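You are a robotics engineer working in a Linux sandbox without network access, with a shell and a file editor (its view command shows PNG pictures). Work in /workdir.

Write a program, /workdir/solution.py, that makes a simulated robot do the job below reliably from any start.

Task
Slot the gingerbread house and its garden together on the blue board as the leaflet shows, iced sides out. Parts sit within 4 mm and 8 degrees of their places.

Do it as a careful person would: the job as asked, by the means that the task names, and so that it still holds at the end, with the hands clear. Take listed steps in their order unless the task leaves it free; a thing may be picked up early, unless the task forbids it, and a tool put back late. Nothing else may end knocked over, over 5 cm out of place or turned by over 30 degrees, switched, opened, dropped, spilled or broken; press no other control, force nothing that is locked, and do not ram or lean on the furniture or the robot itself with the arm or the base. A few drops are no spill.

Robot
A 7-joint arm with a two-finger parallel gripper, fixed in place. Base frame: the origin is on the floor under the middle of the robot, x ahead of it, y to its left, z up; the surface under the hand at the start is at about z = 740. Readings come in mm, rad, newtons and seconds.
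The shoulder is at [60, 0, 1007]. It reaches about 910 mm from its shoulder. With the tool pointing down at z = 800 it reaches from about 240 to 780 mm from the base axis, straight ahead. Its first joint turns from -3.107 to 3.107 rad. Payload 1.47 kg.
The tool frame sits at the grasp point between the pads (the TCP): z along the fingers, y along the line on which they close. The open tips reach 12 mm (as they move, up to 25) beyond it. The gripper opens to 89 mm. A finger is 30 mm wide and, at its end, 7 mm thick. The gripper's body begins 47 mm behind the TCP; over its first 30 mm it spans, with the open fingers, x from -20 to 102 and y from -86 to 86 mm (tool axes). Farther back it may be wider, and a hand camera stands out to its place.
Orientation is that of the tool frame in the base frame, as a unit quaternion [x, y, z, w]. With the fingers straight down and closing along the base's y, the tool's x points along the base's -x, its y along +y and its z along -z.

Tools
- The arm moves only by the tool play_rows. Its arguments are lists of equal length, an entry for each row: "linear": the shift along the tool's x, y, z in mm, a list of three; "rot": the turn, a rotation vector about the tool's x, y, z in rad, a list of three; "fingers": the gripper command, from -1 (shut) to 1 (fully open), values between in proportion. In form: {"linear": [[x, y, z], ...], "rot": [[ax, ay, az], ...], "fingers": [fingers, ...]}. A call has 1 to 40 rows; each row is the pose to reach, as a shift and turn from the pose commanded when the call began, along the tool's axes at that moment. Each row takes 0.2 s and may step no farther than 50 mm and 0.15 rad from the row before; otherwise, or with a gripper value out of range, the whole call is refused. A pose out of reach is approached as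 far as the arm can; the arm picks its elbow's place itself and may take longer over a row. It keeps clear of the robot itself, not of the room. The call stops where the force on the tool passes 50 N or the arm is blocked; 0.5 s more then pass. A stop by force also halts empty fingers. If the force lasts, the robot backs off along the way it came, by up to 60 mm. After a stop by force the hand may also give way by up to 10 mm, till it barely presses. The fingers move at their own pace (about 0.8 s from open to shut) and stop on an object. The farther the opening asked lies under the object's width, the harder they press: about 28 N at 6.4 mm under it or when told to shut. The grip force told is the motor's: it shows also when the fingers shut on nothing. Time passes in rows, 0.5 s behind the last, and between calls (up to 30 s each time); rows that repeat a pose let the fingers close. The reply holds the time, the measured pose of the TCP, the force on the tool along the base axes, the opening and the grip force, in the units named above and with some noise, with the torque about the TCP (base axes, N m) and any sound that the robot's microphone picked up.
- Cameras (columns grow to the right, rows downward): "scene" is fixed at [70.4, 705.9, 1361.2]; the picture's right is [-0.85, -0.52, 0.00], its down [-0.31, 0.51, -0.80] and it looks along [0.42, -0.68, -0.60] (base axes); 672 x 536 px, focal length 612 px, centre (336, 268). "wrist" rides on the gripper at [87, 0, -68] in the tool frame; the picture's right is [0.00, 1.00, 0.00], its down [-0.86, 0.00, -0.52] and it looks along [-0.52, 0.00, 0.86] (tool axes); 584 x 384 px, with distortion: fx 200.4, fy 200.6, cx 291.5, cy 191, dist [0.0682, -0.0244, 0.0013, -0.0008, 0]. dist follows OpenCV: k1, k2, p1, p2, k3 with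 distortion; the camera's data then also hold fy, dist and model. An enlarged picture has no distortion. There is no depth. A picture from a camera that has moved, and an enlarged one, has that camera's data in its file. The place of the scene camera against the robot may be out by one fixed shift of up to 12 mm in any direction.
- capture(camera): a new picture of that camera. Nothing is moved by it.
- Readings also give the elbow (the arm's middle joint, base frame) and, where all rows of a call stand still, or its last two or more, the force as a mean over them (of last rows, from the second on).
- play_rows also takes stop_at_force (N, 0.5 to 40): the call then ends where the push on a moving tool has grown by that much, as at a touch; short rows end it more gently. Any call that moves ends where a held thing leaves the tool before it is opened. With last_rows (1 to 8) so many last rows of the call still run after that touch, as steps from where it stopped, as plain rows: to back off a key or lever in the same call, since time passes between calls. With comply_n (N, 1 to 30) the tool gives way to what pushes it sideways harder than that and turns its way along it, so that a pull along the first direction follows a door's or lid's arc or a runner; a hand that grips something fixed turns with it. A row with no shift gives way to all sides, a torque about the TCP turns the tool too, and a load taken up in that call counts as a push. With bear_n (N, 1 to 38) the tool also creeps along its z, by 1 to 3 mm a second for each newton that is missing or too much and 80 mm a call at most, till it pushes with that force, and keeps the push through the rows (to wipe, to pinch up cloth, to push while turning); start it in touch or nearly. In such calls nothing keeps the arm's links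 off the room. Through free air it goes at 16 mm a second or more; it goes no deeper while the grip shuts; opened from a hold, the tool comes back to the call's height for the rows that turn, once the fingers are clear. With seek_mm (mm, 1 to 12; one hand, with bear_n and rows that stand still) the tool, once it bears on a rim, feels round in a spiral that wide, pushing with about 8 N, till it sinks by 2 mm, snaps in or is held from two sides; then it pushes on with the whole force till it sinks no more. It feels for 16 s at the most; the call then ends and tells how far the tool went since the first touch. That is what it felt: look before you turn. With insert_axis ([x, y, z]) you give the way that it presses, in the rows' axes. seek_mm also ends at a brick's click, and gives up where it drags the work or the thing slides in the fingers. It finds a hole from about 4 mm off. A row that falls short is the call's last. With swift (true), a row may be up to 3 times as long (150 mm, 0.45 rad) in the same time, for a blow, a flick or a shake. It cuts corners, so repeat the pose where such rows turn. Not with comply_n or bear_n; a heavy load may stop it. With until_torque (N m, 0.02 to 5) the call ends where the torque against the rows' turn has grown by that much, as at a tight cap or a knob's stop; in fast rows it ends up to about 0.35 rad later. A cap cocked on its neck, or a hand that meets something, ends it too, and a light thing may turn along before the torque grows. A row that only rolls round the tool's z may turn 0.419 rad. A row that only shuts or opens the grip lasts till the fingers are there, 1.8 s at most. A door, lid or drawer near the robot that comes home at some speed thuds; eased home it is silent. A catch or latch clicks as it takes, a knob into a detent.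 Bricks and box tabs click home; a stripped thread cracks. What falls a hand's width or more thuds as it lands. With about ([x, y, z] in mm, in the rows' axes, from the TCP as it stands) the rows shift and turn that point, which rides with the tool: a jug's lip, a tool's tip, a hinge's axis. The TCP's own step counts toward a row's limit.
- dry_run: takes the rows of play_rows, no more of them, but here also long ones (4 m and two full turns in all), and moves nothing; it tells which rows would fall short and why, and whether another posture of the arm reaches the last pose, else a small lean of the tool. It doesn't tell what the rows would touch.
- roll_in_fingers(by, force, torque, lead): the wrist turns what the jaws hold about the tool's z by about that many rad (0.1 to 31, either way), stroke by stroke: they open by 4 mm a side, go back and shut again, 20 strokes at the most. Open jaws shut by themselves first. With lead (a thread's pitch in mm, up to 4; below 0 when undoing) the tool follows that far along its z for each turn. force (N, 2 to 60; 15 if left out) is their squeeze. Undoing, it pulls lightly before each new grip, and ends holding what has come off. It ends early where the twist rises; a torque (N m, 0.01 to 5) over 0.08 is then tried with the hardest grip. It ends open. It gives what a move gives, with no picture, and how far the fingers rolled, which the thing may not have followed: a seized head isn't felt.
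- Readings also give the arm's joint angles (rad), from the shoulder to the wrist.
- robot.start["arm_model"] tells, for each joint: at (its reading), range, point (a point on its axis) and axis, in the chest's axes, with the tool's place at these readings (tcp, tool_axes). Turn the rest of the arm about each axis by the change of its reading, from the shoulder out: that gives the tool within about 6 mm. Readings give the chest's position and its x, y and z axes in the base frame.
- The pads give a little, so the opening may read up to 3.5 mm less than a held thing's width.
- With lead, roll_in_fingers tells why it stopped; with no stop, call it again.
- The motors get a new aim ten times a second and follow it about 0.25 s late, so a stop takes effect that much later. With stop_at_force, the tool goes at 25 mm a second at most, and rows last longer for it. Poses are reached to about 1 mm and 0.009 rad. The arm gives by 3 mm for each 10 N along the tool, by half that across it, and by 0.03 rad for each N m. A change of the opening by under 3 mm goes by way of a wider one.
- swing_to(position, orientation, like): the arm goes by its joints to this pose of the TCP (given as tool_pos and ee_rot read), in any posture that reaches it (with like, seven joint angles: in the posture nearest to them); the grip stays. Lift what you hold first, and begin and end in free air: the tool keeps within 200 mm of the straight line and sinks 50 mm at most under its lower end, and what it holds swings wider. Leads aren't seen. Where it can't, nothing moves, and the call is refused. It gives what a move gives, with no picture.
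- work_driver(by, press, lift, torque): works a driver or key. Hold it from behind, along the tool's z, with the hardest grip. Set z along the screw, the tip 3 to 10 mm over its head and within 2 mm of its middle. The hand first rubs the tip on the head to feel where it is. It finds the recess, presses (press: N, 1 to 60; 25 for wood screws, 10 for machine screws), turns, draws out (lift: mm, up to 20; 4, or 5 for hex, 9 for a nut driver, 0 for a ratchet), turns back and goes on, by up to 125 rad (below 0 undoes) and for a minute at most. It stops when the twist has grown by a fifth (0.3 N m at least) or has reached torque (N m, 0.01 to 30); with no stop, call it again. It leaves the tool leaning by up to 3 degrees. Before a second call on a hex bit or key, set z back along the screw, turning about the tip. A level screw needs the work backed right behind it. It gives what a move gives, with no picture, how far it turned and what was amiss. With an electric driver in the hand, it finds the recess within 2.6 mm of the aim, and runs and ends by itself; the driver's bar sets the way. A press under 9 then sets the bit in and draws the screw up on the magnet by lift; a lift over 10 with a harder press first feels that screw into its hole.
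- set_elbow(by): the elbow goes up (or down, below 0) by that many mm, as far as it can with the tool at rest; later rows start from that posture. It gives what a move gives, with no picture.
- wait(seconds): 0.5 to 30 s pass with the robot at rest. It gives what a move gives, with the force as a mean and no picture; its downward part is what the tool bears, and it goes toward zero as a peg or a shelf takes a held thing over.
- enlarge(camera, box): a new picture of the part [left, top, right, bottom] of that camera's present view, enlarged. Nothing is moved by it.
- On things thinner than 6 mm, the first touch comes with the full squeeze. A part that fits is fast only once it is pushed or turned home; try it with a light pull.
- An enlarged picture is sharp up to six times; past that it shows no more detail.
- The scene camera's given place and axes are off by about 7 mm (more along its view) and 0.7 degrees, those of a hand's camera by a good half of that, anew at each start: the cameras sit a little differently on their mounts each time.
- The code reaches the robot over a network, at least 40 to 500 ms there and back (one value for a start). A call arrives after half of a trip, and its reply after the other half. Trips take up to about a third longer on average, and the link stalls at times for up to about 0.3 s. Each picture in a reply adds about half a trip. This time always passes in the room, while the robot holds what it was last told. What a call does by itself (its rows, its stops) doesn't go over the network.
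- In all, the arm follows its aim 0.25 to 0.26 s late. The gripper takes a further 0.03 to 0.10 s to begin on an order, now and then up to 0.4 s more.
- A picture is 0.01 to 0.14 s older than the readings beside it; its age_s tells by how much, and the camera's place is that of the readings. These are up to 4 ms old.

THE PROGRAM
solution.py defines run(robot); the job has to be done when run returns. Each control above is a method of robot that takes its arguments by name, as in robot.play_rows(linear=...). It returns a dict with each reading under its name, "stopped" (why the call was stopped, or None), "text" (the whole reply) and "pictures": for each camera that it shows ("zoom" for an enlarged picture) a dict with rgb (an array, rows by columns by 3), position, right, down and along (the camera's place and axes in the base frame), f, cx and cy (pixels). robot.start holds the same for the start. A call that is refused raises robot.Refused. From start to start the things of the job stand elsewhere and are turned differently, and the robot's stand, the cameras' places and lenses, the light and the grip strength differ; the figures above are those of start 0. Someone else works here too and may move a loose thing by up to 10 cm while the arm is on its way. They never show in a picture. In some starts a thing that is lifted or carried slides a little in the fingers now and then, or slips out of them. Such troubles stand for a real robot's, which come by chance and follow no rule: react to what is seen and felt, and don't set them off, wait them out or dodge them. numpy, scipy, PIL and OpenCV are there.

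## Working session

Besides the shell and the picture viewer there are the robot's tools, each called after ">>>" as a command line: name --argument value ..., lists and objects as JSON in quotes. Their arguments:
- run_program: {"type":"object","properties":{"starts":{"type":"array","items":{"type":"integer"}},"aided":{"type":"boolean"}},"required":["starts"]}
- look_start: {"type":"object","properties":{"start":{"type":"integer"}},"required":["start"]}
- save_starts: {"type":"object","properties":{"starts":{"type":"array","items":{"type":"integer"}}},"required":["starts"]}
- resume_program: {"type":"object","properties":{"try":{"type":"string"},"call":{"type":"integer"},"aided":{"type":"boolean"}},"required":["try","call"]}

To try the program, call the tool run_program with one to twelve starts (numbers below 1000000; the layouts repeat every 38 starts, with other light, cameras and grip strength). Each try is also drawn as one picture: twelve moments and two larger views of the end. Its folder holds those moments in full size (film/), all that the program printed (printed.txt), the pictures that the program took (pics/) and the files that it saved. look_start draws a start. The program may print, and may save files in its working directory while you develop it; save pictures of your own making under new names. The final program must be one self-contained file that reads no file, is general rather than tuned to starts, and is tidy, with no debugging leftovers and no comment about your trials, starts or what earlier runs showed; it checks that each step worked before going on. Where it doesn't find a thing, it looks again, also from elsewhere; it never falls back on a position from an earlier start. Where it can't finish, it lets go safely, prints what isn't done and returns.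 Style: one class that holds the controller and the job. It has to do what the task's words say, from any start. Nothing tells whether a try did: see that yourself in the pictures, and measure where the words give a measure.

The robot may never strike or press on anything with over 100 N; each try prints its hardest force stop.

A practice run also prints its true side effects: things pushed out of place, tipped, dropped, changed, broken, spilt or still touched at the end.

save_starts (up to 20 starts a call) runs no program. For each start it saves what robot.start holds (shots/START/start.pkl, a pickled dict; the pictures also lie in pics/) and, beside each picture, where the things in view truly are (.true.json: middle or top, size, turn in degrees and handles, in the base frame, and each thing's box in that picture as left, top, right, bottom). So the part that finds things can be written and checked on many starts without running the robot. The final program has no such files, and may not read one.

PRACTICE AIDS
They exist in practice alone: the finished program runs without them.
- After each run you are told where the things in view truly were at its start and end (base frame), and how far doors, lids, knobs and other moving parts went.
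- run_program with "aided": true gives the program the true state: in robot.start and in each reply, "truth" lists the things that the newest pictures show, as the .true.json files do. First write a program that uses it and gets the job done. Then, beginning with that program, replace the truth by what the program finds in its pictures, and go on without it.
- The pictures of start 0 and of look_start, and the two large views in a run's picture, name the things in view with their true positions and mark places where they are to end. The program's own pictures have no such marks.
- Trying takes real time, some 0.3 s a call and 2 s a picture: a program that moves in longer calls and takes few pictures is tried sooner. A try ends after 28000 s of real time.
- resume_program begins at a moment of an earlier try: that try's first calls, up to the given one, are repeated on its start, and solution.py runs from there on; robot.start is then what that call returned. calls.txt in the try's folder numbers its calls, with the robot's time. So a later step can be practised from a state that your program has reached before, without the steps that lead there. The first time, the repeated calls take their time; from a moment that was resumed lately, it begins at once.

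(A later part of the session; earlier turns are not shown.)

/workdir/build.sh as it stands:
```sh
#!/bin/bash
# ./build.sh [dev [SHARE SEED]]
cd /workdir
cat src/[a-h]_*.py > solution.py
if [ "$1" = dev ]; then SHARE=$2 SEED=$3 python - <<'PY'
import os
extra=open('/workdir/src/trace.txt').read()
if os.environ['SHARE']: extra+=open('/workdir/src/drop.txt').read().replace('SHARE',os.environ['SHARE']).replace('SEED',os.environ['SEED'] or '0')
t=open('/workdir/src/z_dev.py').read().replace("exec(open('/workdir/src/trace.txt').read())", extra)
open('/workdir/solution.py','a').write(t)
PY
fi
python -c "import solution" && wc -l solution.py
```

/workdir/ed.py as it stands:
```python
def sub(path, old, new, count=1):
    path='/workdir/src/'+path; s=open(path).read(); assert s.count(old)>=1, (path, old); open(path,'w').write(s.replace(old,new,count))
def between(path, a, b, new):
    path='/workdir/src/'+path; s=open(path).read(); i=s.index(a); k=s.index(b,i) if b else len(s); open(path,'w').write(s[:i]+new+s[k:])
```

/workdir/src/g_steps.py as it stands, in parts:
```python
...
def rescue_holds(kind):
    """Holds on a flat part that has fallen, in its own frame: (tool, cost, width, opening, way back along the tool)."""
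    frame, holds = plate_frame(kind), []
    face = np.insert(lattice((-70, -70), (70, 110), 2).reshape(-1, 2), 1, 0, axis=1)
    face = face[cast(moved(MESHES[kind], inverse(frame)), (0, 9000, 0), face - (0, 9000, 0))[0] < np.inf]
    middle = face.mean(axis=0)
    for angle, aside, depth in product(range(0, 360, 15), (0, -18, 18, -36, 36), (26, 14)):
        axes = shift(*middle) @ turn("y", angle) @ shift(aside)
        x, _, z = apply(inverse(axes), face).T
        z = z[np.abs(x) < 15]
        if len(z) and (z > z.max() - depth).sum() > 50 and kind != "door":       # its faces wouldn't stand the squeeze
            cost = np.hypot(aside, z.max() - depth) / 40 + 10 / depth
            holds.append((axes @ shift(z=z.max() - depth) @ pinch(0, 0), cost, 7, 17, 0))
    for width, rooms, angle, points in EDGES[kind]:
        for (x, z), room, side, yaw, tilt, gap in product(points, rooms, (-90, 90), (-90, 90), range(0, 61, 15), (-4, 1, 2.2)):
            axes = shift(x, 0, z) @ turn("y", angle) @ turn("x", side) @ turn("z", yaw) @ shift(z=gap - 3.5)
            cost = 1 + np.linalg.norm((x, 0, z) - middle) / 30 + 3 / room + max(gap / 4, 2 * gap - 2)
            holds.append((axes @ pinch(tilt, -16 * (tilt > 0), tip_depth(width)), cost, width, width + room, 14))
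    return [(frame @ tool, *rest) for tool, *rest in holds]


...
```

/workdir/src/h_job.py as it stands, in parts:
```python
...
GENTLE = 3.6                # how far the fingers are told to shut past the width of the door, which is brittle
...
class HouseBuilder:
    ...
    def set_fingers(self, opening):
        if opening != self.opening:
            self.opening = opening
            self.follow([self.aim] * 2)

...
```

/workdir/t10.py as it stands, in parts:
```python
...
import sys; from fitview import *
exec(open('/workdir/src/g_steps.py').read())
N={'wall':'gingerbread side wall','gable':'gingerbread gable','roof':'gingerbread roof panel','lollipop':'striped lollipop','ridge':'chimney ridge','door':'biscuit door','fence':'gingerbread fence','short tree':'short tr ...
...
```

```bash
cd /workdir; sed -n 1,370p src/h_*.py
```

```text
# ---------------------------------------------------------------- the job

TRAVEL_HEIGHT = 180         # of the hand's lowest point over the table: clear of the finished house
GENTLE = 3.6                # how far the fingers are told to shut past the width of the door, which is brittle
TRIES = 8                   # for each step

# Where a part is aimed, along and across its slot (mm), attempt after attempt.
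FEELING = [(0, 0), (0, 0), (0, 2.2), (0, -2.2), (2, 0), (-2, 0)]

# How far (mm, degrees) something may be off since it was last seen.
STEADY = (0.7, 0.7, 0.2, 0.05, 0.05, 0.3)       # the board or a rack
STANDING = (4, 4, 1, 3, 3, 4)                   # a part in a rack or on the table
SEATED = (0.5, 0.5, 0.1, 0.5, 0.5, 0.5)         # a part in its place
LET_GO = (3, 3, 3, 4, 4, 4)                     # a part that was just put down

# Rounds of views over the whole table: the camera's radius and height, the tool's tilt, and the bearings.
SURVEYS = [(430, 440, 43, (36, 0, -36)), (560, 340, 38, (-45, -15, 15, 45)), (340, 360, 31, (50, 0, -50))]


class HouseBuilder:
    """Finds the kit with the cameras and slots it together. A step that doesn't work raises RuntimeError."""

    def __init__(self, robot):
        self.robot = robot
        self.model = arm_model(robot.start)
        self.held = self.grip = None            # the part in the fingers and its pose in the tool's frame
        self.source = self.target = None        # where and how that part was taken, and where it is to go
        self.note(robot.start)
        self.opening = WIDEST
        self.lenses = [as_six(inverse(self.tool) @ camera_pose(robot.start["pictures"]["wrist"]))]
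        self.mount, self.tripod = SimpleNamespace(pose=np.eye(4)), SimpleNamespace(pose=np.eye(4), trusted=True)
        self.table = 740.0
        self.board, self.things, self.ground, self.skins = None, [], [], {}
        self.placed = {}                        # by the number of the step

    # ------------------------------------------------------------ moving

    def note(self, reply, aim=None):
        """Takes in the readings after a move to an aim, and notices when the fingers have lost their part."""
        self.reply, self.joints = reply, np.array(reply["joint angles"])
        self.tool = pose(reply["tool_pos"], Rotation.from_quat(reply["ee_rot"]).as_matrix())
        self.aim = self.tool if aim is None or reply["stopped"] else aim
        if self.held and (reply["gripper_force"] < 2 or reply["grip_width"] < self.source.width / 2):
            thing, self.held, self.grip = self.held, None, None
            end = min(self.source, self.target, key=lambda each: np.linalg.norm((each.goal - self.tool)[:2, 3]))
            thing.pose, thing.base, thing.lost = end.goal, end.base, True
            raise RuntimeError(f"the {thing.kind} slipped out of the fingers")

    def follow(self, poses, step=30.0, **options):
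        """Takes the tool straight from pose to pose, in rows of the given lengths. Tells whether it got there."""
        rows = [self.aim]
        for goal, length in zip(poses, np.broadcast_to(step, len(poses))):
            start, six = rows[-1], as_six(inverse(rows[-1]) @ goal)
            count = max(1, int(np.ceil(max(np.linalg.norm(six[:3]) / length, np.linalg.norm(six[3:]) / 0.1))))
            rows += [start @ nudge(six * (k + 1) / count) for k in range(count)]
        for first in range(1, len(rows), 40):
            sixes = np.array([as_six(inverse(self.aim) @ row) for row in rows[first:first + 40]])
            self.note(self.robot.play_rows(linear=sixes[:, :3].tolist(), rot=sixes[:, 3:].tolist(),
                                           fingers=[2 * self.opening / WIDEST - 1] * len(sixes), **options),
                      self.aim @ nudge(sixes[-1]))
            if self.reply["stopped"]:
                return False
        return True

    def glide(self, poses, step=30.0):
        """The same through free air, where nothing should stop it."""
        if not self.follow(poses, step):
            raise RuntimeError(f"a move was stopped: {self.reply['stopped']}")

    def set_fingers(self, opening):
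        if opening != self.opening:
            self.opening = opening
            self.follow([self.aim] * 2)

    def swing(self, tool, joints, splits=3):
        """Takes the tool to a pose by the joints, in two halves over a higher point if the straight way isn't free."""
        way = forward(self.model, np.linspace(self.joints, joints, 25))[0]
        spots = way[:, :3, 3]
        astray = np.linalg.norm(np.cross(spots - spots[0], unit(spots[-1] - spots[0])), axis=1).max()
        heights = [self.lowest(each, self.held, self.grip) for each in way]
        if splits and (astray > 150 or min(heights) < min(heights[0], heights[-1]) - 20
                       or self.clearance(way[2:-2], self.opening, self.held, self.grip) < 10):
            middle = (self.joints + joints) / 2 - (0, 0.04 * splits, 0, 0, 0, 0, 0)
            self.swing(forward(self.model, middle)[0][0], middle, splits - 1)
            return self.swing(tool, joints, splits - 1)
        try:
            self.note(self.robot.swing_to(position=tool[:3, 3].tolist(), like=joints.tolist(),
                                          orientation=Rotation.from_matrix(tool[:3, :3]).as_quat().tolist()), tool)
        except self.robot.Refused:
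            self.follow([*way[2:-2:2], tool])
        distance, angle = gap_between(self.tool, tool)
        if distance > 15 or angle > 5:
            self.aim = self.tool
            raise RuntimeError("the arm didn't get to where it should")

    def come_down(self, hover):
        """Goes down from travelling height to where the hand hovers."""
        self.glide(self.rise(hover, self.held, self.grip)[::-1] + [hover])

    def withdraw(self, *first):
        """Raises the hand and what it holds to travelling height, by way of some poses."""
        poses = [*first, *self.rise(first[-1] if first else self.aim, self.held, self.grip)]
        if poses:
            self.glide(poses, [12] * len(first) + [35] * (len(poses) - len(first)))

    # ------------------------------------------------------------ planning

    def skin(self, thing):
        """Points all over a thing as it stands."""
        if thing.kind not in self.skins:
            self.skins[thing.kind] = surface_points(thing.mesh, 12 if thing.kind == "leaflet" else 6)
        return apply(thing.pose, self.skins[thing.kind])

    def obstacles(self, but, which=None):
        """Points all over the things, or over those that pass a test, but for one of them."""
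        return np.concatenate([np.zeros((0, 3)), *map(self.skin, filter(which, without(self.things, [but])))])

    @staticmethod
    def lowest(tool, load=None, grip=None):
        """The height of the lowest point of the hand and its load."""
        points = HAND_CORNERS if load is None else np.r_[HAND_CORNERS, apply(grip, load.mesh.edges[:, 0])]
        return (points @ tool[2, :3]).min() + tool[2, 3]

    def rise(self, tool, load=None, grip=None):
        """The way from a tool pose up to travelling height."""
        height = self.table + TRAVEL_HEIGHT - self.lowest(tool, load, grip)
        return [within_reach(self.model, shift(z=z) @ tool)
                for z in np.linspace(0, height, int(np.ceil(height / 25)) + 1)[1:]] if height > 3 else []

    def clearance(self, tools, opening, load=None, grip=None):
        """The least gap between the hand and its load at some poses and all else. Gaps at the fingers count fourfold.

        Low down, the hand also keeps off the robot's foot and from going far to the side of the outermost things.
        """
        points, spots = self.obstacles(load), np.array(tools)[:, :3, 3]
        points = points[((points > spots.min(axis=0) - 260) & (points < spots.max(axis=0) + 260)).all(axis=1)]
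        sides = [spot[1] for spot in self.ground] + [-350, 350]
        boxes = hand_boxes(opening)
        weights, corners, least = np.where(np.arange(len(boxes)) < 4, 4, 1), box_corners(boxes), np.inf
        for tool in tools:
            placed = apply(tool, corners)
            gaps = np.minimum(box_gaps(boxes, apply(inverse(tool), points)),
                              placed[:, 2].reshape(8, -1).min(axis=0) - self.table)
            least = min(least, (gaps * weights).min(),
                        np.linalg.norm(placed[:, :2] - self.model.points[1, :2], axis=1).min() - 110)
            if placed[:, 2].min() < self.table + 150:
                least = min(least, placed[:, 1].min() - min(sides) + 110, max(sides) + 110 - placed[:, 1].max())
            if load:
                least = min(least, box_gaps(bounds(load.mesh)[None], apply(inverse(tool @ grip), points))[0])
            if least < 0:
                break
        return least

    def approach(self, thing, standing, grasp, offsets, opening):
        """The way between travelling height and where a part in some pose is gripped or let go, with its cost.

        The offsets (in the base frame) are the corners of the first stretch; the last of them is where the hand hovers.
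        """
        contact = standing @ inverse(grasp.grip)
        corners = [contact] + [shift(*offset) @ contact @ grasp.back for offset in [(0, 0, 0), *offsets]]
        near = [shift(*(k * (b - a)[:3, 3] / 4)) @ a for a, b in zip(corners, corners[1:]) for k in range(4)
                if not np.allclose(a, b)]
        way = SimpleNamespace(cost=np.inf, hover=corners[-1])
        with supposing(thing, standing):
            gap = self.clearance(near, opening)
            if gap > 3:
                rise = self.rise(way.hover, thing, grasp.grip)
                way.top = (corners + rise)[-1]
                gap = min(gap, self.clearance([way.hover] + rise, opening),
                          self.clearance(rise[1:] + [way.top], opening, thing, grasp.grip) + 3)
        if gap > 3:
            joints, cost = posture(self.model, contact)
            above, short = solve_joints(self.model, np.array([way.hover, way.top]), [joints, joints])
            if short.max() < 1.5:
                way.cost, way.joints = cost + 0.5 * max(0, 10 - gap), above[1]
        return way

    def strain(self, tools, offsets):
        """A first guess at the cost of tool poses, each with the way up from it; infinite out of reach."""
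        raised = tools.copy()
        raised[:, :3, 3] += offsets
        spare = -np.maximum(beyond_reach(self.model, tools), beyond_reach(self.model, raised))
        return np.where((spare > 5) & (lean(tools) < 62), (lean(tools) / 35) ** 2 + np.maximum(0, 25 - spare) / 15, np.inf)

    def plan(self, thing, goals):
        """The best way to take a part to one of some goals; None if there is none."""
        if not goals:
            return None
        rescue = goals[0].base is not self.board
        options, pairs = grasps(thing, rescue), []
        places, extras = np.array([goal.pose for goal in goals]), np.array([goal.cost for goal in goals])
        hovers = np.array([entry_offsets(thing.kind, goal.pose)[-1] if goal.base else 60 * UP for goal in goals])
        strains = self.strain(np.array([grasp.tool for grasp in options]), np.array([grasp.lift for grasp in options]))
        for index, grasp in enumerate(options):
            if strains[index] < np.inf and (rescue or thing.kind != "lollipop" or grasp.grip[0, 2] < -0.3):
                costs = strains[index] + grasp.cost + extras + self.strain(places @ inverse(grasp.grip), hovers)
                pairs += [(costs[k], index, k) for k in np.argsort(costs)[:24] if costs[k] < np.inf]
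        picks, best = {}, SimpleNamespace(cost=np.inf)
        for cost, index, k in sorted(pairs):
            grasp, (place, _, base) = options[index], goals[k]
            if cost >= best.cost - 1:
                break
            if index not in picks:
                picks[index] = self.approach(thing, grasp.tool @ grasp.grip, grasp, [grasp.lift], grasp.opening)
            cost += picks[index].cost
            if cost < best.cost - 1:
                offsets = entry_offsets(thing.kind, place) if base else [60 * uphill(place @ inverse(grasp.grip))]
                put = self.approach(thing, place, grasp, offsets, grasp.release)
                if cost + put.cost < best.cost:
                    best = SimpleNamespace(cost=cost + put.cost, index=index, grasp=grasp, base=base, goal=place,
                                           pick=picks[index], put=put)
        return best if best.cost < np.inf else None

    def free_slots(self, thing):
        """The goals in the racks where there is room for a plate."""
        others = cKDTree(self.obstacles(thing, is_part))
        goals = [Goal(rack.pose @ shift(x, y), 0.0, rack) for rack in self.things if thing.kind not in ("roof", "lollipop")
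                 for _, x, y, _ in SLOTS.get(rack.kind, ())]
        return [goal for goal in goals if others.query(self.skin(make_thing(thing.kind, goal.pose)))[0].min() > 10]

    def free_rests(self, thing):
        """Yields poses in which a part can lie on bare table among the kit, the handiest first."""
        spots = lattice((280, -500), (720, 501), 15).reshape(-1, 2)
        outline_of_kit = cv2.convexHull(np.array(self.ground, np.float32))
        spots = spots[[cv2.pointPolygonTest(outline_of_kit, spot.tolist(), True) > 20 for spot in spots]]
        others = cKDTree(self.obstacles(thing)[:, :2])
        room = others.query(spots)[0]
        merit = np.minimum(room, 130) - np.abs(np.linalg.norm(spots - self.model.points[1, :2], axis=1) - 450) / 6
        chosen = []
        for k in np.argsort(-merit):
            if room[k] > 40 and len(chosen) < 6 and all(np.linalg.norm(spots[k] - other) > 80 for other in chosen):
                chosen.append(spots[k])
        for spot, yaw, rest in product(chosen, (0, -45, 45, -90, 90), rests(thing.kind)):
            rest = shift(*spot, self.table + 0.3) @ turn("z", np.degrees(np.arctan2(spot[1], spot[0])) + yaw) @ rest
            if others.query(self.skin(make_thing(thing.kind, rest))[:, :2])[0].min() > 15:
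                yield rest

    def plan_move(self, thing, place):
        """The best way to take a part to its place; else to a rack, or else to a spot on the table, from where it
        can be taken on."""
        final = [Goal(self.board.pose @ place @ seat, cost, self.board) for seat, cost in seats(thing.kind)]
        if plan := self.plan(thing, final):
            return plan
        slots = []
        for goal in self.free_slots(thing):
            with supposing(thing, goal.pose):
                if onward := self.plan(thing, final):
                    slots += [Goal(goal.pose @ turn("z", yaw), onward.cost / 3, goal.base) for yaw in (0, 180)]
        if plan := self.plan(thing, slots):
            return plan
        for rest in self.free_rests(thing):
            with supposing(thing, rest):
                onward = self.plan(thing, slots or final)
            tips = [Goal(tipped(thing.mesh, rest, bearing, angle), 2 + angle / 20, None)
                    for bearing, angle in product(range(0, 360, 30), (20, 40, 60))]
            if onward and (plan := self.plan(thing, [Goal(rest, 0.0, None)] + tips)):
                return plan
        return None

    # ------------------------------------------------------------ looking

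    def lens(self):
        """The camera's given pose in the tool's frame."""
        return nudge(np.mean(self.lenses, axis=0))

    def enlarged(self, name, place, points):
        """A picture from a camera at some place, enlarged round some points."""
        full = self.robot.start["pictures"][name]
        size = np.array(full["rgb"].shape[1::-1])
        middle = half = size / 2
        if points is not None:
            local = apply(inverse(place), points)
            pixels = np.clip((full["cx"], full["cy"]) + full["f"] * local[:, :2] / np.maximum(local[:, 2:], 20), 0, size)
            half = size * np.clip((np.ptp(pixels, axis=0) / size).max() * 0.55, 0.09, 0.5)
            middle = np.clip((pixels.min(axis=0) + pixels.max(axis=0)) / 2, half, size - half)
        box = np.r_[middle - half, middle + half].round().astype(int).tolist()
        return self.robot.enlarge(camera=name, box=box)["pictures"]["zoom"]

    def picture(self, points=None):
        """A view from the hand's camera."""
        self.note(self.robot.wait(seconds=0.5), self.aim)
        picture = self.enlarged("wrist", self.tool @ self.lens() @ self.mount.pose, points)
        self.lenses.append(as_six(inverse(self.tool) @ camera_pose(picture)))
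        tool = camera_pose(picture) @ inverse(self.lens())
        view = make_view(picture, self.mount, moved(hand_mesh(self.reply["grip_width"]), tool))
        view.tool = tool
        return view

    def side_views(self, points=None):
        """A view from the room's camera, or none if that camera's place isn't known well."""
        if not self.tripod.trusted:
            return []
        picture = self.enlarged("scene", camera_pose(self.robot.start["pictures"]["scene"]) @ self.tripod.pose, points)
        hand = moved(hand_mesh(self.reply["grip_width"], whole=True), self.tool)
        return [make_view(picture, self.tripod, join([hand, arm_mesh(self.model, self.joints)]))]

    def look(self, points, toward, distance=240):
        """A view of some points from travelling height, as nearly from the given direction as the arm allows."""
        target = (points.min(axis=0) + points.max(axis=0)) / 2
        homeward = unit(np.r_[self.model.points[1, :2] - target[:2], 0])
        options = []
        for blend, roll in product((0, 0.3, 0.6, 1.0, 1.5), range(0, 360, 20)):
            along = -unit(unit(toward) + blend * (homeward + 0.5 * UP))
            right = unit(np.cross(along, (1, 0, 0)))
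            tool = pose(target - distance * along, np.c_[right, np.cross(along, right), along])
            tool = tool @ turn("z", roll) @ inverse(self.lens())
            tool = shift(*along / along[2] * max(0, self.table + TRAVEL_HEIGHT - self.lowest(tool))) @ tool
            if beyond_reach(self.model, tool) < -15 and lean(tool) < 65:
                options.append((4 * blend + (lean(tool) / 30) ** 2, tool))
        best = (np.inf, None, None)
        for cost, tool in sorted(options, key=lambda option: option[0]):
            if cost < best[0] - 1 and self.clearance([tool], WIDEST) > 15:
                joints, more = posture(self.model, tool, self.joints)
                best = min(best, (cost + more, tool, joints), key=lambda option: option[0])
        if best[1] is None:
            raise RuntimeError("there is no pose to look from")
        self.set_fingers(WIDEST)
        self.swing(*best[1:])
        return self.picture(points)

    def survey(self, radius, height, tilt, bearings):
        """Yields views of the whole table, one after the other."""
        self.set_fingers(WIDEST)
        for bearing in sorted(bearings, reverse=self.tool[1, 3] > 0):
            spot = shift(*self.model.points[1, :2]) @ turn("z", bearing) @ shift(radius, 0, self.table + height)
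            tool = spot @ turn("z", 180) @ turn("y", tilt) @ DOWN @ shift(*-self.lens()[:3, 3])
            tool = within_reach(self.model, tool)
            self.swing(tool, posture(self.model, tool, self.joints)[0])
            yield self.picture()

    def riders(self, base):
        return [thing for thing in self.things if thing.base is base]

    def carry_along(self, base, before, but=()):
        """Moves what stands in the board or a rack as that has moved."""
        for rider in without(self.riders(base), but):
            rider.pose = base.pose @ inverse(before) @ rider.pose

    def measure(self, views, base, parts, doubt):
        """Fits some loose parts to the views, and with them the board or rack, whose other parts go along."""
        free = list(parts)
        if any(view.mount is self.tripod for view in views):
            free.append(loose(self.tripod, (0.5, 0.5, 0.5, 0.03, 0.03, 0.03)))
        if base is None:
            return fit(views, free, self.things, doubt)
        before = base.pose
        fit(views, [loose(base, STEADY)] + free, self.things, doubt)
        self.carry_along(base, before, [play.body for play in parts])

    @staticmethod
    def expect(thing, support):
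        """Makes sure that the latest view bore a thing out."""
        thing.lost = thing.latest < support
        if thing.lost:
            raise RuntimeError(f"the {thing.kind} isn't where it was")

    # ------------------------------------------------------------ knowing where things are

    def locate(self, views, thing):
        """Looks for a thing on the table, and moves it there with what stands in it. Tells whether it was found."""
        riders = self.riders(thing)
        known = without(self.things, [thing, *riders])
        found = (find_lollipop(views, known, self.table) if thing.kind == "lollipop"
                 else find_solid(views, grouped(thing, riders), known, self.table))
        if found is None:
            return False
        before, thing.pose, thing.base = thing.pose, found, None
        self.carry_along(thing, before)
```

```bash
cd /workdir; sed -n 370,720p src/h_*.py
```

```text
        self.carry_along(thing, before)
        self.ground += apply(thing.pose, thing.mesh.edges[:, 0])[:, :2].tolist()
        return True

    def find(self, views, kind):
        """Adds one more thing of a kind, if it shows in the views."""
        thing = make_thing(kind, np.eye(4))
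        known, self.things = self.things, [*self.things, thing, *rack_parts(thing)]
        if not self.locate(views, thing):
            self.things = known
        return self.things is not known

    def find_all(self, views, kinds):
        """Finds things of these kinds, with more rounds of views as long as some are missing. Returns those."""
        for more in SURVEYS:
            if kinds:
                seen = views if views and more is SURVEYS[0] else list(self.survey(*more))
                kinds = [kind for kind in kinds if not self.find(seen, kind)]
        return kinds

    def calibrate(self, views, side_views):
        """Finds where the cameras really sit, from views of the board from several sides."""
        corners = apply(self.board.pose, box_corners(np.array([[(-110, -80, 0), (110, 80, 0)]])))
        outward = np.degrees(np.arctan2(*self.board.pose[1::-1, 3]))
        for bearing, slope in ((-90, 0.6), (0, 0.6), (90, 0.6), (180, 0.05)):
            views = views + [self.look(corners, apply(turn("z", outward + bearing), (slope, 0, 1)), 300)]
        bases = [thing for thing in self.things if not is_part(thing)]
        wholes = [grouped(base, self.riders(base)) for base in bases]
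        for whole in wholes:
            whole.pose = shift(*whole.pose[:3, 3]) @ turn("z", heading(whole.pose))
        free = [loose(self.mount, (4, 4, 8, 0.6, 0.6, 0.6))] + [loose(whole, (20, 20, 20, 0.1, 0.1, 3)) for whole in wholes]
        fit(views, free, [thing for thing in self.things if thing.kind == "leaflet"], 16)
        if wholes[0].support < 0.6:
            raise RuntimeError("the board didn't show as it should")
        self.table = wholes[0].pose[2, 3] - 12
        for base, whole in zip(bases, wholes):
            whole.pose[2, 3] = self.table + (12 if base is self.board else 10)
            before, base.pose = base.pose, whole.pose
            self.carry_along(base, before)
        for chosen, doubt in ((wholes[:1], 40), (wholes, 8)):
            free = [loose(self.tripod, (10, 10, 12, 0.7, 0.7, 0.7))] + [loose(whole, [0.01] * 6) for whole in chosen]
            fit(side_views, free, wholes, doubt)
        self.tripod.trusted = wholes[0].support > 0.7

    def get_bearings(self):
        views, side_views = [], []
        self.things, self.tripod.trusted = [], True
        for view in self.survey(*SURVEYS[0]):
            views.append(view)
            side_views += self.side_views()
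        self.things += filter(None, [find_leaflet(views, self.table)])
        missing = self.find_all(views, ["board", "wall rack", "garden rack"])
        if missing:
            raise RuntimeError(f"the {' and the '.join(missing)} can't be found")
        self.board = next(thing for thing in self.things if thing.kind == "board")
        self.calibrate(views, side_views)
        self.find_all(views, ["roof", "roof", "lollipop", "lollipop"])

    def examine(self, thing):
        """Measures a thing from close by; one that was lost may be farther off. Returns the views."""
        points = extent(thing, 35 if thing.base or thing.lost else 15)
        if not is_part(thing):
            views = [self.look(points, UP, 300)]
            whole = grouped(thing, self.riders(thing))
            fit(views, [loose(whole, (10, 10, 0.3, 0.05, 0.05, 5))], without(self.things, [thing, *self.riders(thing)]), 12)
            before, thing.pose, thing.latest = thing.pose, whole.pose, whole.latest
            self.carry_along(thing, before)
            return views
        homeward = np.r_[unit(self.model.points[1, :2] - thing.pose[:2, 3]), 0]
        if thing.kind == "lollipop":
            toward, along = UP, thing.pose[:3, 2]
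        else:
            face = (thing.pose @ plate_frame(thing.kind))[:3, 1]
            toward = along = UP + face * np.sign(face @ (UP + 0.25 * homeward))
        across = unit(np.cross(along + 0.1 * homeward, UP))
        views = [self.look(points, unit(toward) + aside * across) for aside in ((0,) if thing.base else (-0.45, 0.45))]
        racked = thing.base and thing.base is not self.board and not thing.lost
        self.measure(views, thing.base, [loose(thing, ANYHOW if thing.kind == "lollipop" else STANDING if racked else LET_GO)], 6)
        return views

    def search(self, views, thing):
        """Looks from all sides at the spots where some views suggest a part. Tells whether it was found there."""
        known = without(self.things, [thing])
        for spot in likely_spots(views, thing, known, self.table):
            points = spot + box_corners(np.array([[(-1, -1, -0.3), (1, 1, 0.3)]])) * (25 + np.ptp(bounds(thing.mesh), axis=0).max() / 2)
            outward = np.degrees(np.arctan2(spot[1], spot[0]))
            close = [self.look(points, apply(turn("z", outward + bearing), (0.7, 0, 1))) for bearing in (135, 45, -45, -135)]
            found = (fit_lollipop(close, spot, known, self.table) if thing.kind == "lollipop"
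                     else fit_plate(close, thing, spot, known, self.table))
            if found.support > 0.55:
                thing.pose, thing.base = found.pose, None
                return True
        return False

    def track_down(self, thing):
        """Finds a lost thing again: where it was, else anywhere on the table."""
        views = self.examine(thing)
        found = thing.latest > 0.65
        for more in SURVEYS:
            if not found:
                views += self.survey(*more)
                found = (self.search(views, thing) if is_part(thing)
                         else self.locate(views[-len(more[-1]):], thing) and self.examine(thing) and thing.latest > 0.65)
        if not found:
            raise RuntimeError(f"the {thing.kind} can't be found")
        thing.lost = False

    def check_icing(self, view, thing):
        """Turns the pose of a part round if its iced side isn't the one supposed."""
        if HANDLING[thing.kind].symmetry == 360:
            share, area = icing_share(view, thing, self.things)
            if area > 300 and (share > 0.012) != (thing.pose[:3, 1] @ (camera(view) - thing.pose)[:3, 3] < 0):
                thing.pose = thing.pose @ turn("z", 180)

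    def inspect(self, thing):
        """Measures a part that is to be taken. Returns the views."""
        if thing.lost:
            self.track_down(thing)
        views = self.examine(thing)
        if thing.base:
            thing.base.lost = thing.latest < 0.6
        self.expect(thing, 0.6 if thing.base else 0.45)
        self.check_icing(views[0], thing)
        return views

    # ------------------------------------------------------------ handling

    def pick(self, thing, views, plan):
        self.swing(plan.pick.top, plan.pick.joints)
        self.set_fingers(plan.grasp.opening)
        self.come_down(plan.pick.hover)
        views = views + [self.picture(extent(thing, 15))]
        self.measure(views, None, [loose(thing, STANDING)], 3)
        if thing.base:
            thing.base.lost = thing.latest < 0.45
        self.expect(thing, 0.45)
        grasp = grasps(thing, rescue=True)[plan.index]
        contact = self.tool @ inverse(views[-1].tool) @ grasp.tool
        hover, close = (shift(*grasp.lift * share) @ contact @ grasp.back for share in (1, 0.1))
        self.follow([hover, close, contact], (10, 5, 2), stop_at_force=5)
        if gap_between(self.aim, contact)[0] > 2.5:
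            self.withdraw(self.aim @ grasp.back, hover)
            raise RuntimeError(f"the fingers met something on the way to the {thing.kind}")
        self.set_fingers(grasp.width - GENTLE if thing.kind == "door" else 0.0)
        if self.reply["gripper_force"] < 3 or not grasp.width / 2 < self.reply["grip_width"] < grasp.width + 3:
            self.set_fingers(grasp.opening)
            self.withdraw(self.aim @ grasp.back, hover)
            raise RuntimeError(f"the fingers didn't shut on the {thing.kind}")
        self.source = SimpleNamespace(base=thing.base, goal=grasp.tool @ grasp.grip, put=plan.pick, grasp=grasp,
                                      width=self.reply["grip_width"])
        self.held, self.grip, self.target, thing.base = thing, grasp.grip, plan, None
        thing.handled = True
        self.withdraw(shift(*grasp.lift) @ contact)

    def let_go(self, plan, place, *way_out):
        self.held.pose, self.held.base = place, plan.base
        self.held = self.grip = None
        self.set_fingers(plan.grasp.release)
        self.withdraw(*(stop @ plan.grasp.back for stop in (self.aim, *way_out)))

    def lay_down(self, plan):
        """Lowers the held part at a plan's goal until it touches, and lets it go."""
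        contact = plan.goal @ inverse(self.grip)
        up = uphill(contact)
        self.swing(plan.put.top, plan.put.joints)
        self.come_down(shift(*60 * up) @ contact)
        self.follow([shift(*15 * up) @ contact, contact], (5, 2), stop_at_force=3)
        self.held.lost = True
        self.let_go(plan, plan.goal, shift(*60 * up) @ contact)

    def mates(self, kind):
        """The placed parts that a kind of part slots into, with their places."""
        return [(thing, STEPS[step][1]) for step, thing in self.placed.items() if thing.kind == HANDLING[kind].mate]

    def line_up(self, base, seat):
        """Measures the held part, which may have slid, against a seat in the board or a rack.

        Returns the part's goal and the pose to command for it.
        """
        thing, mates = self.held, self.mates(self.held.kind) if base is self.board else []
        thing.pose = self.tool @ self.grip
        points = np.r_[extent(thing, 8), extent(make_thing(thing.kind, base.pose @ seat), 45)]
        view = self.picture(points)
        views = self.side_views(points) + [view]
        thing.pose = view.tool @ self.grip
        downward = -uphill(view.tool)
        slid = (self.grip - self.source.grasp.grip)[:3, 3] @ view.tool[:3, :3].T @ downward
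        slide_fit(views, thing, self.things, downward, np.arange(-2 * round(slid / 2) - 2, 36 - slid, 2))
        spread = ((2, 0.5, 2, 2, 8, 2) if base is not self.board
                  else (1, 0.3, 1, 1, 1, 1) if thing.kind in ("roof", "lollipop") else (1, 0.3, 1, 0.3, 1, 0.3))
        self.measure(views, base, [loose(thing, spread, view.tool)] + [loose(mate, SEATED) for mate, _ in mates], 5)
        self.grip = inverse(view.tool) @ thing.pose
        self.expect(base, 0.65 if base is self.board else 0.4)
        if thing.latest < 0.3:
            raise RuntimeError(f"the {thing.kind} doesn't show in the fingers as it should")
        goal = base.pose @ seat
        drifts = [mate_drift(mate, base.pose @ place, goal) for mate, place in mates]
        if thing.kind != "door" and drifts:
            goal = shift(*np.mean(drifts, axis=0)) @ goal
        return goal, self.tool @ inverse(view.tool) @ goal @ inverse(self.grip)

    def slot_in(self, plan):
        """Takes the held part to a plan's goal in the board or a rack, and lets it go once it is in."""
        thing, handling, base = self.held, HANDLING[self.held.kind], plan.base
        seat, home = inverse(base.pose) @ plan.goal, handling.home if base is self.board else 7
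        self.swing(plan.put.top, plan.put.joints)
        goal, contact = self.line_up(base, seat)
        self.come_down(shift(*entry_offsets(thing.kind, goal)[-1]) @ contact)
        for aside in FEELING:
            goal, contact = self.line_up(base, seat)
            axis, contact = goal[:3, 2], shift(*goal[:3, :2] @ aside) @ contact
            entry, hover = (shift(*offset) @ contact for offset in entry_offsets(thing.kind, goal))
            slid = max(0, axis @ (contact[:3, 3] - (goal @ inverse(self.source.grasp.grip))[:3, 3]))
            way = [hover, entry] + [shift(*axis * depth) @ contact for depth in (handling.entry - 5, 5, -1 - slid)]
            self.follow(way, (5, 3, 2, 5, 1.5), stop_at_force=handling.push)
            way_out = [stop for stop in (entry, hover) if (stop - self.tool)[:3, 3] @ axis > 0]
            if (self.tool - contact)[:3, 3] @ axis > home:
                contact = self.line_up(base, seat)[1]
            if (self.tool - contact)[:3, 3] @ axis <= home:
                return self.let_go(plan, goal, *way_out)
            self.glide(way_out, 8)
        raise RuntimeError(f"the {thing.kind} wouldn't go in")

    def put_back(self):
        """Returns the held part to where it was taken from."""
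        self.withdraw()
        if self.source.base and self.source.base is not self.board:
            try:
                return self.slot_in(self.source)
            except RuntimeError as trouble:
                print("Putting it back:", trouble)
                self.withdraw()
        if self.held:
            self.lay_down(self.source)

    # ------------------------------------------------------------ the steps

    def fetch(self, step):
        """Picks up a part for a step, by way of the table and a rack if need be. Returns the plan for it."""
        kind, place = STEPS[step]
        if sum(thing.kind == kind for thing in self.things) < sum(each == kind for each, _ in STEPS[:step + 1]):
            self.find_all([], [kind])
        spare = [thing for thing in without(self.things, self.placed.values()) if thing.kind == kind]
        for thing in sorted(spare, key=lambda thing: not thing.handled):
            for _ in range(4):
                views = self.inspect(thing)
                plan = self.plan_move(thing, place)
                if plan is None:
                    break
                self.pick(thing, views, plan)
                if plan.base is self.board:
                    return plan
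                if plan.base:
                    self.slot_in(plan)
                else:
                    self.lay_down(plan)
        raise RuntimeError(f"no {kind} can be reached")

    def sits(self, step, thing):
        """Looks whether a part sits in the place of a step; when in doubt, from a second side too."""
        views = []
        for aside in (0, 1):
            place = self.board.pose @ STEPS[step][1]
            outward = {"roof": 0.3 * place[:3, 2], "lollipop": -self.board.pose[:3, 1]}.get(thing.kind, -place[:3, 1])
            points = np.r_[extent(make_thing(thing.kind, place), 10), extent(self.board, 0)]
            view = self.look(points, UP + 0.8 * outward + 0.5 * aside * unit(np.cross(outward, UP)), 280)
            views += self.side_views(points) + [view]
            thing.pose = turned_like(thing.kind, place, thing.pose)
            slide_fit(views, thing, self.things, place[:3, 2], np.arange(0, HANDLING[thing.kind].entry + 4, 3))
            mates = [loose(mate, SEATED) for mate, _ in self.mates(thing.kind)]
            self.measure(views, self.board, [loose(thing, LET_GO)] + mates, 5)
            self.expect(self.board, 0.65)
            if thing.support > 0.55:
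                self.check_icing(view, thing)
            distance, angle = misfit(thing, self.board.pose @ STEPS[step][1])
            if thing.support > 0.55 and distance < 3.5 + aside / 2 and angle < 7 + aside:
                return True
        thing.lost = thing.support < 0.55
        return False

    def do_step(self, step):
        kind = STEPS[step][0]
        for thing in without(self.riders(self.board), self.placed.values()):
            if thing.kind == kind and self.sits(step, thing):
                break
        else:
            plan, thing = self.fetch(step), self.held
            self.slot_in(plan)
            if not self.sits(step, thing):
                raise RuntimeError(f"the {kind} doesn't sit in its place")
        self.placed[step] = thing

    def review(self):
        """Looks at the whole from two sides, and takes the parts that no longer sit off the list of placed ones."""
        points = np.r_[extent(self.board, 0), shift(z=140) [:3, 3] + extent(self.board, -40)]
        views = [self.look(points, UP + 0.7 * side * self.board.pose[:3, :2].sum(axis=1), 300) for side in (1, -1)]
        self.measure(views, self.board, [loose(thing, LET_GO) for thing in self.placed.values()], 4)
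        self.expect(self.board, 0.65)
        doubtful = [step for step, thing in self.placed.items()
                    if thing.support < 0.55 or misfit(thing, self.board.pose @ STEPS[step][1])[0] > 3.5]
        for step in doubtful:
            if not self.sits(step, self.placed[step]):
                del self.placed[step]

    def clear_hand(self):
        if self.held:
            self.put_back()
        self.withdraw()

    def persist(self, name, action, *arguments):
        """Does something; as long as it goes wrong, sets things right and tries again. Tells whether it worked."""
        for _ in range(TRIES):
            try:
                self.clear_hand()
                for thing in self.things:
                    if thing.lost:
                        self.track_down(thing)
                action(*arguments)
                return True
            except (RuntimeError, self.robot.Refused) as trouble:
                print(f"{name}: {trouble}")
        return False

    def missing(self):
        return [step for step in range(len(STEPS)) if step not in self.placed]

    def build(self):
        going = self.persist("Looking round", self.get_bearings)
        for _ in range(3):
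            if going and self.missing():
                going = (all(self.persist(f"Part {step + 1}", self.do_step, step) for step in self.missing())
                         and self.persist("Looking it over", self.review))
        if self.missing():
            for thing in self.things:
                thing.lost = False
            self.persist("Letting go", self.clear_hand)
            print("Not in place:", ", ".join(STEPS[step][0] for step in self.missing()))
        else:
            print("The house and its garden stand.")


def run(robot):
    HouseBuilder(robot).build()
```

```bash
cd /workdir; cat src/drop.txt src/trace.txt src/z_dev.py brief.sh; cat t17.py t20.py; ls runs | tail -30
```

```text
DROPS = SimpleNamespace(done=set(), chance=None, share=SHARE)
_slot_in = HouseBuilder.slot_in
def slot_in(self, plan):
    if DROPS.chance is None:
        DROPS.chance = np.random.default_rng(int(self.robot.start['pictures']['scene']['rgb'].sum()) + SEED)
    step, chance = len(self.placed), DROPS.chance
    if plan.base is self.board and step not in DROPS.done:
        DROPS.done.add(step)
        if chance.random() < DROPS.share * (0.3 if step < 4 else 1):
            phase = chance.choice(['lift', 'swing', 'swing', 'top', 'down'])
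            drift = np.zeros(3)
            if phase == 'lift':
                self.come_down(shift(z=chance.uniform(0, 70)) @ self.source.put.hover); drift = 12 * UP
            elif phase == 'swing':
                joints = self.joints + chance.uniform(0.15, 0.8) * (plan.put.joints - self.joints)
                self.swing(forward(self.model, joints)[0][0], joints); drift = 25 * unit((plan.put.top - self.tool)[:3, 3]) * (1, 1, 0)
            else:
                self.swing(plan.put.top, plan.put.joints)
                if phase == 'down': self.come_down(shift(z=chance.uniform(10, 50)) @ plan.put.hover)
            say('DROP', self.held.kind, phase, self.tool[:3, 3])
            rows = [(self.aim[:3, :3].T @ drift * k).tolist() for k in (1, 2, 3)]
            self.opening = self.source.width + 9
            self.robot.play_rows(linear=rows, rot=[[0, 0, 0]] * 3, fingers=[2 * self.opening / WIDEST - 1] * 3)
            self.note(self.robot.wait(seconds=1))
    return _slot_in(self, plan)
HouseBuilder.slot_in = slot_in
for name in ('get_bearings', 'calibrate', 'do_step', 'inspect', 'examine', 'track_down', 'pick', 'lay_down', 'slot_in', 'line_up', 'let_go', 'put_back', 'review'): traced(name)
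traced('locate', lambda s, out, views, t: say('  found', out and (t.pose[:3, 3], round(heading(t.pose), 1))))
traced('plan_move', lambda s, p, *a: say('  plan', describe(p)))
traced('search', lambda s, out, views, t: say('  found', out, t.pose[:3, 3], 'normal', (t.pose @ plate_frame(t.kind))[:3, 1], truth_gap(t)))
traced('sits', lambda s, out, step, thing: say('  misfit', out, np.round(misfit(thing, s.board.pose @ STEPS[step][1]), 2)))
_follow = HouseBuilder.follow
def follow(self, poses, step=30.0, **options):
    ok = _follow(self, poses, step, **options)
    if options or len(poses) == 2 and np.allclose(poses[0], poses[1]) and self.opening < 30:
        say('    follow', options, ok, 'err', (self.tool - poses[-1])[:3, 3], 'F', self.reply['ft_force'], 'w', self.reply['grip_width'], self.reply['gripper_force'])
    return ok
HouseBuilder.follow = follow
_slide_fit = slide_fit
def slide_fit(views, thing, others, direction, distances):
    before = thing.pose
    _slide_fit(views, thing, others, direction, distances)
    say('    slide %.1f' % ((thing.pose - before)[:3, 3] @ direction), truth_gap(thing))

def describe(p):
    return p and f"{p.cost:.1f} to {p.base.kind if p.base else p.goal[:2, 3].round()} w {p.grasp.width} open {p.grasp.opening:.0f} back {p.grasp.back[2, 3]} at {inverse(p.grasp.grip)[:3, 3].round()} lean {lean(p.pick.hover):.0f} {lean(p.put.hover):.0f}"
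_icing_share = icing_share
def icing_share(view, thing, others):
    share, area = _icing_share(view, thing, others)
    say('    icing', thing.kind, '%.3f %.0f' % (share, area), 'expected', thing.pose[:3, 1] @ (camera(view) - thing.pose)[:3, 3] < 0)
    return share, area
_fit_plate = fit_plate
def fit_plate(views, thing, spot, known, table):
    t = _fit_plate(views, thing, spot, known, table)
    LOG.setdefault('searches', []).append(dict(views=[v.n for v in views], mount=views[0].mount.pose.copy(), kind=thing.kind, spot=spot, table=table, pose=t.pose,
        known=[(k.kind, k.pose.copy()) for k in known if k.kind != 'leaflet']))
    say('    fit_plate', spot, 'sup %.2f merit %.0f' % (t.support, t.merit), truth_gap(t))
    return t
_plan_move = HouseBuilder.plan_move
def plan_move(self, thing, place):
    if True:
        LOG.setdefault('plans', []).append(dict(n=STATE.n, things=[(t.kind, t.pose.copy(), tuple(t.mesh) if t.kind == 'leaflet' else None, t is thing) for t in self.things],
            place=place, ground=list(self.ground), table=self.table, model=vars(self.model)))
    return _plan_move(self, thing, place)
HouseBuilder.plan_move = plan_move


# ================================================================ dev only
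import pickle, time, traceback, functools
np.set_printoptions(precision=2, suppress=True, linewidth=200)
LOG = dict(calls=[], fits=[])
NAMES = {'house board': 'board', 'gingerbread side wall': 'wall', 'gingerbread gable': 'gable', 'gingerbread roof panel': 'roof',
         'striped lollipop': 'lollipop', 'chimney ridge': 'ridge', 'biscuit door': 'door', 'gingerbread fence': 'fence',
         'short tree half': 'short tree', 'tall tree half': 'tall tree'}
STATE = SimpleNamespace(time=0.0, n=0, truth=None, rgb=None, builder=None, depth=0)
TRACE = None
_print = print
def say(*a):
    _print(f'[{STATE.n:3d} {STATE.time:5.0f}s]' + ' ' * STATE.depth, *a, flush=True, file=TRACE)
def print(*a):
    _print(f'[{STATE.n}]', *a); say('PRINT', *a)
class Spy:
    def __init__(self, robot):
        self.r, self.start, self.Refused = robot, robot.start, robot.Refused
    def __getattr__(self, name):
        def call(**kw):
            try:
                reply = getattr(self.r, name)(**kw)
            except self.Refused as e:
                say('    REFUSED', name, e, kw if name == 'swing_to' else '', STATE.builder.joints); raise
            STATE.n += 1; STATE.time = reply.get('time', STATE.time)
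            if reply.get('truth'): STATE.truth = reply['truth']
            LOG['calls'].append(dict(n=STATE.n, name=name, kw=kw, reply={k: v for k, v in reply.items() if k != 'pictures'}))
            if reply.get('stopped'): say('   ', name, 'STOPPED:', reply['stopped'], '|', reply['tool_pos'], reply['ft_force'], reply['grip_width'])
            for line in reply['text'].split('\n'):
                if any(w in line.lower() for w in ('sound', 'heard', 'thud', 'click', 'microphone', 'slid', 'slip')): say('    TEXT', line[:200])
            return reply
        return call
def truth_gap(t):
    if not hasattr(t, 'kind'): return ''
    if not STATE.truth or not is_part(t): return f'at {t.pose[:3, 3].round()}'
    c = apply(t.pose, (t.mesh.edges.min(axis=(0, 1)) + t.mesh.edges.max(axis=(0, 1))) / 2)
    T = [np.array(x['centre']) - c for x in STATE.truth if NAMES.get(x['name']) == t.kind]
    return f'truth-fit {min(T, key=np.linalg.norm).round(1)}' if T else ''
def six(T):
    s = as_six(T); return f'{s[:3]} {np.degrees(s[3:])}'
_make_view = make_view
def make_view(picture, mount, hand):
    v = _make_view(picture, mount, hand)
    v.n = STATE.n
    LOG.setdefault('views', {})[v.n] = dict(picture={k: (cv2.imencode('.jpg', x, [cv2.IMWRITE_JPEG_QUALITY, 96, cv2.IMWRITE_JPEG_SAMPLING_FACTOR, cv2.IMWRITE_JPEG_SAMPLING_FACTOR_444])[1] if k == 'rgb' else x) for k, x in picture.items()},
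                                          width=STATE.builder.reply['grip_width'], tool=STATE.builder.tool, truth=STATE.truth, hand=tuple(x.astype(np.float32) for x in hand), scene=mount is STATE.builder.tripod)
    return v
_fit = fit
def fit(views, free, others, doubt):
    before = [p.body.pose.copy() for p in free]
    _fit(views, free, others, doubt)
    if sys._getframe(1).f_code.co_name in ('find_solid', 'fit_lollipop', 'slide_fit', 'fit_plate'): return
    LOG['fits'].append(dict(n=STATE.n, views=[v.n for v in views], mount=views[-1].mount.pose.copy(), mounts=[v.mount.pose.copy() for v in views],
        free=[(getattr(p.body, 'kind', 'mount'), b, p.body.pose.copy()) for p, b in zip(free, before)],
        others=[(t.kind, t.pose.copy()) for t in others if t.kind != 'leaflet' and all(t is not p.body for p in free)]))
    for p, b in zip(free, before):
        t = p.body
        say('    fit', getattr(t, 'kind', 'mount'), 'moved', six(inverse(b) @ t.pose), 'sup %.2f/%.2f' % (getattr(t, 'support', 0), getattr(t, 'latest', 0)), truth_gap(t))
import sys
def traced(name, after=None):
    f = getattr(HouseBuilder, name)
    @functools.wraps(f)
    def g(self, *a, **k):
        label = ' '.join(str(getattr(x, 'kind', x)) for x in a if hasattr(x, 'kind') or isinstance(x, (int, str)))
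        say(name, label); STATE.depth += 1
        try:
            out = f(self, *a, **k)
        except Exception as e:
            say('!!', name, repr(e)); raise
        finally:
            STATE.depth -= 1
        if after: after(self, out, *a)
        return out
    setattr(HouseBuilder, name, g)
exec(open('/workdir/src/trace.txt').read())
def run(robot):
    global TRACE
    t0 = time.process_time(); TRACE = open('trace.txt', 'w')
    try:
        builder = HouseBuilder.__new__(HouseBuilder); STATE.builder = builder
        builder.__init__(Spy(robot))
        builder.build()
    except Exception:
        traceback.print_exc(file=sys.stdout)
    say('cpu', time.process_time() - t0)
    pickle.dump(LOG, open('log.pkl', 'wb'))
#!/bin/bash
# brief.sh RUN [from to]: short story of a run
grep -E "DROP|PRINT|  plan |fit_plate|STOPPED|REFUSED|icing|misfit False|Traceback" runs/$1/trace.txt | awk -v a=${2:-0} -v b=${3:-9999} '{n=substr($0,2)+0; if(n>=a&&n<=b)print}' | sed -E 's/ +/ /g; s/\[ /[/g; s/ [0-9]+s\]/]/; s/stopped in row [0-9]+: //; s/; the commanded pose is now the measured one//; s/the force on the tool changed by as much as was asked/touch/; s/play_rows //' | cut -c1-150
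# replay a logged plan: t17.py RUN N
import glob, pickle, time, sys
exec(''.join(open(f).read() for f in sorted(glob.glob('/workdir/src/[a-h]_*.py'))))
np.set_printoptions(precision=1, suppress=True, linewidth=200)
def describe(p):
    return p and f"{p.cost:.1f} to {p.base.kind if p.base else p.goal[:2, 3].round()} w {p.grasp.width} open {p.grasp.opening:.0f} at {inverse(p.grasp.grip)[:3, 3].round()} lean {lean(p.pick.hover):.0f} {lean(p.put.hover):.0f}"
def load(run): return pickle.load(open(glob.glob(f'/workdir/runs/{run}*/log.pkl')[0],'rb'))
def builder(P):
    B=HouseBuilder(SimpleNamespace(start=pickle.load(open('shots/0/start.pkl','rb'))))
    B.model=SimpleNamespace(**P['model']); B.ground=P['ground']; B.table=P['table']
    B.things=[make_thing(k,p,Mesh(*m) if m else None) for k,p,m,_ in P['things']]
    B.board=[t for t in B.things if t.kind=='board'][0]
    return B,[t for t,x in zip(B.things,P['things']) if x[3]][0]
if __name__=='__main__':
    L=load(sys.argv[1])
    for n in sys.argv[2:]:
        P=[p for p in L['plans'] if p['n']==int(n)][0]; B,th=builder(P); t0=time.time()
        print(n,th.kind,describe(B.plan_move(th,P['place'])),'%.0fs'%(time.time()-t0))
# why no plan? t20.py RUN N
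from t17 import *
import collections
L=load(sys.argv[1]); P=[p for p in L['plans'] if p['n']==int(sys.argv[2])][0]; B,th=builder(P)
print(th.kind,th.pose[:3,3],'axes',th.pose[:3,:3].T.tolist() and th.pose[:3,:3].T.round(2).tolist(),'in board',as_six(inverse(B.board.pose)@th.pose)[:3])
G=grasps(th,True); st=B.strain(np.array([g.tool for g in G]),np.array([g.lift for g in G]))
out=[]
for g,s in zip(G,st):
    if s<np.inf:
        c=B.approach(th,g.tool@g.grip,g,[g.lift],g.opening).cost
        out.append((c+s+g.cost,-B.clearance([g.tool],g.opening),g.width,g.opening,lean(g.tool),inverse(g.grip)[:3,3].round()))
print(len(G),len(out),sum(o[0]<np.inf for o in out))
for o in sorted(out,key=lambda o:o[:2])[:5]: print('%.1f gap %.1f'%(o[0],-o[1]),o[2:4],round(o[4]),o[5])
print('rests',[r[:2,3].round().tolist() for r in B.free_rests(th)][::3])
016_start0
017_start0
018_start0
019_start0
020_start1
020_start2
020_start3
021_start1
022_start2
023_start1
023_start3
023_start4
023_start5
023_start6
023_start7
024_start1
024_start3
024_start4
024_start5
024_start6
025_start0
025_start2
025_start7
025_start8
026_start10
026_start11
026_start7
026_start9
027_start0
027_start2
```

```bash
cd /workdir; cp -r src src_v3; python - <<'E'
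from ed import *
sub('g_steps.py','''        if len(z) and (z > z.max() - depth).sum() > 50 and kind != "door":       # its faces wouldn't stand the squeeze
            cost = np.hypot(aside, z.max() - depth) / 40 + 10 / depth
''','''        if len(z) and (z > z.max() - depth).sum() > 50:
            cost = np.hypot(aside, z.max() - depth) / 40 + 10 / depth + 8 * (kind == "door")
''')
sub('h_job.py','''TRIES = 8 ''','''NARROWEST_GENTLE = 6.05     # told to shut farther than this, they meet a thing with their full force
TRIES = 8 ''')
sub('h_job.py','reply["gripper_force"] < 2 or','reply["gripper_force"] < 1 or')
sub('h_job.py','''self.set_fingers(grasp.width - GENTLE if thing.kind == "door" else 0.0)
        if self.reply["gripper_force"] < 3 or''','''self.set_fingers(max(grasp.width - GENTLE, NARROWEST_GENTLE) if thing.kind == "door" else 0.0)
        if self.reply["gripper_force"] < 1.5 or''')
E
./build.sh dev; python t17.py 026_start7 177; python t20.py 026_start10 373
```

```text
1912 solution.py
177 door 14.9 to wall rack w 7 open 17 at [ 0.  0. 59.] lean 39 0 6s
roof [357.1  33.2 765.5] axes [[-0.77, 0.42, -0.48], [0.48, 0.88, -0.0], [0.42, -0.23, -0.88]] in board [-176.8   24.5   13.3]
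1802 500 0
inf gap 1.7 (76, 87) 32 [ -0. -61. -16.]
inf gap 1.7 (76, 87) 32 [ -0. -61. -16.]
inf gap 1.6 (76, 87) 28 [ -0. -25. -12.]
inf gap 1.6 (76, 87) 28 [  0. -25. -12.]
inf gap 1.6 (76, 87) 28 [  0. -25. -12.]
rests [[445.0, 235.0], [445.0, 235.0], [460.0, 325.0], [460.0, 325.0], [490.0, 400.0], [490.0, 160.0], [490.0, 160.0], [565.0, 430.0], [565.0, 430.0], [445.0, -230.0]]
```

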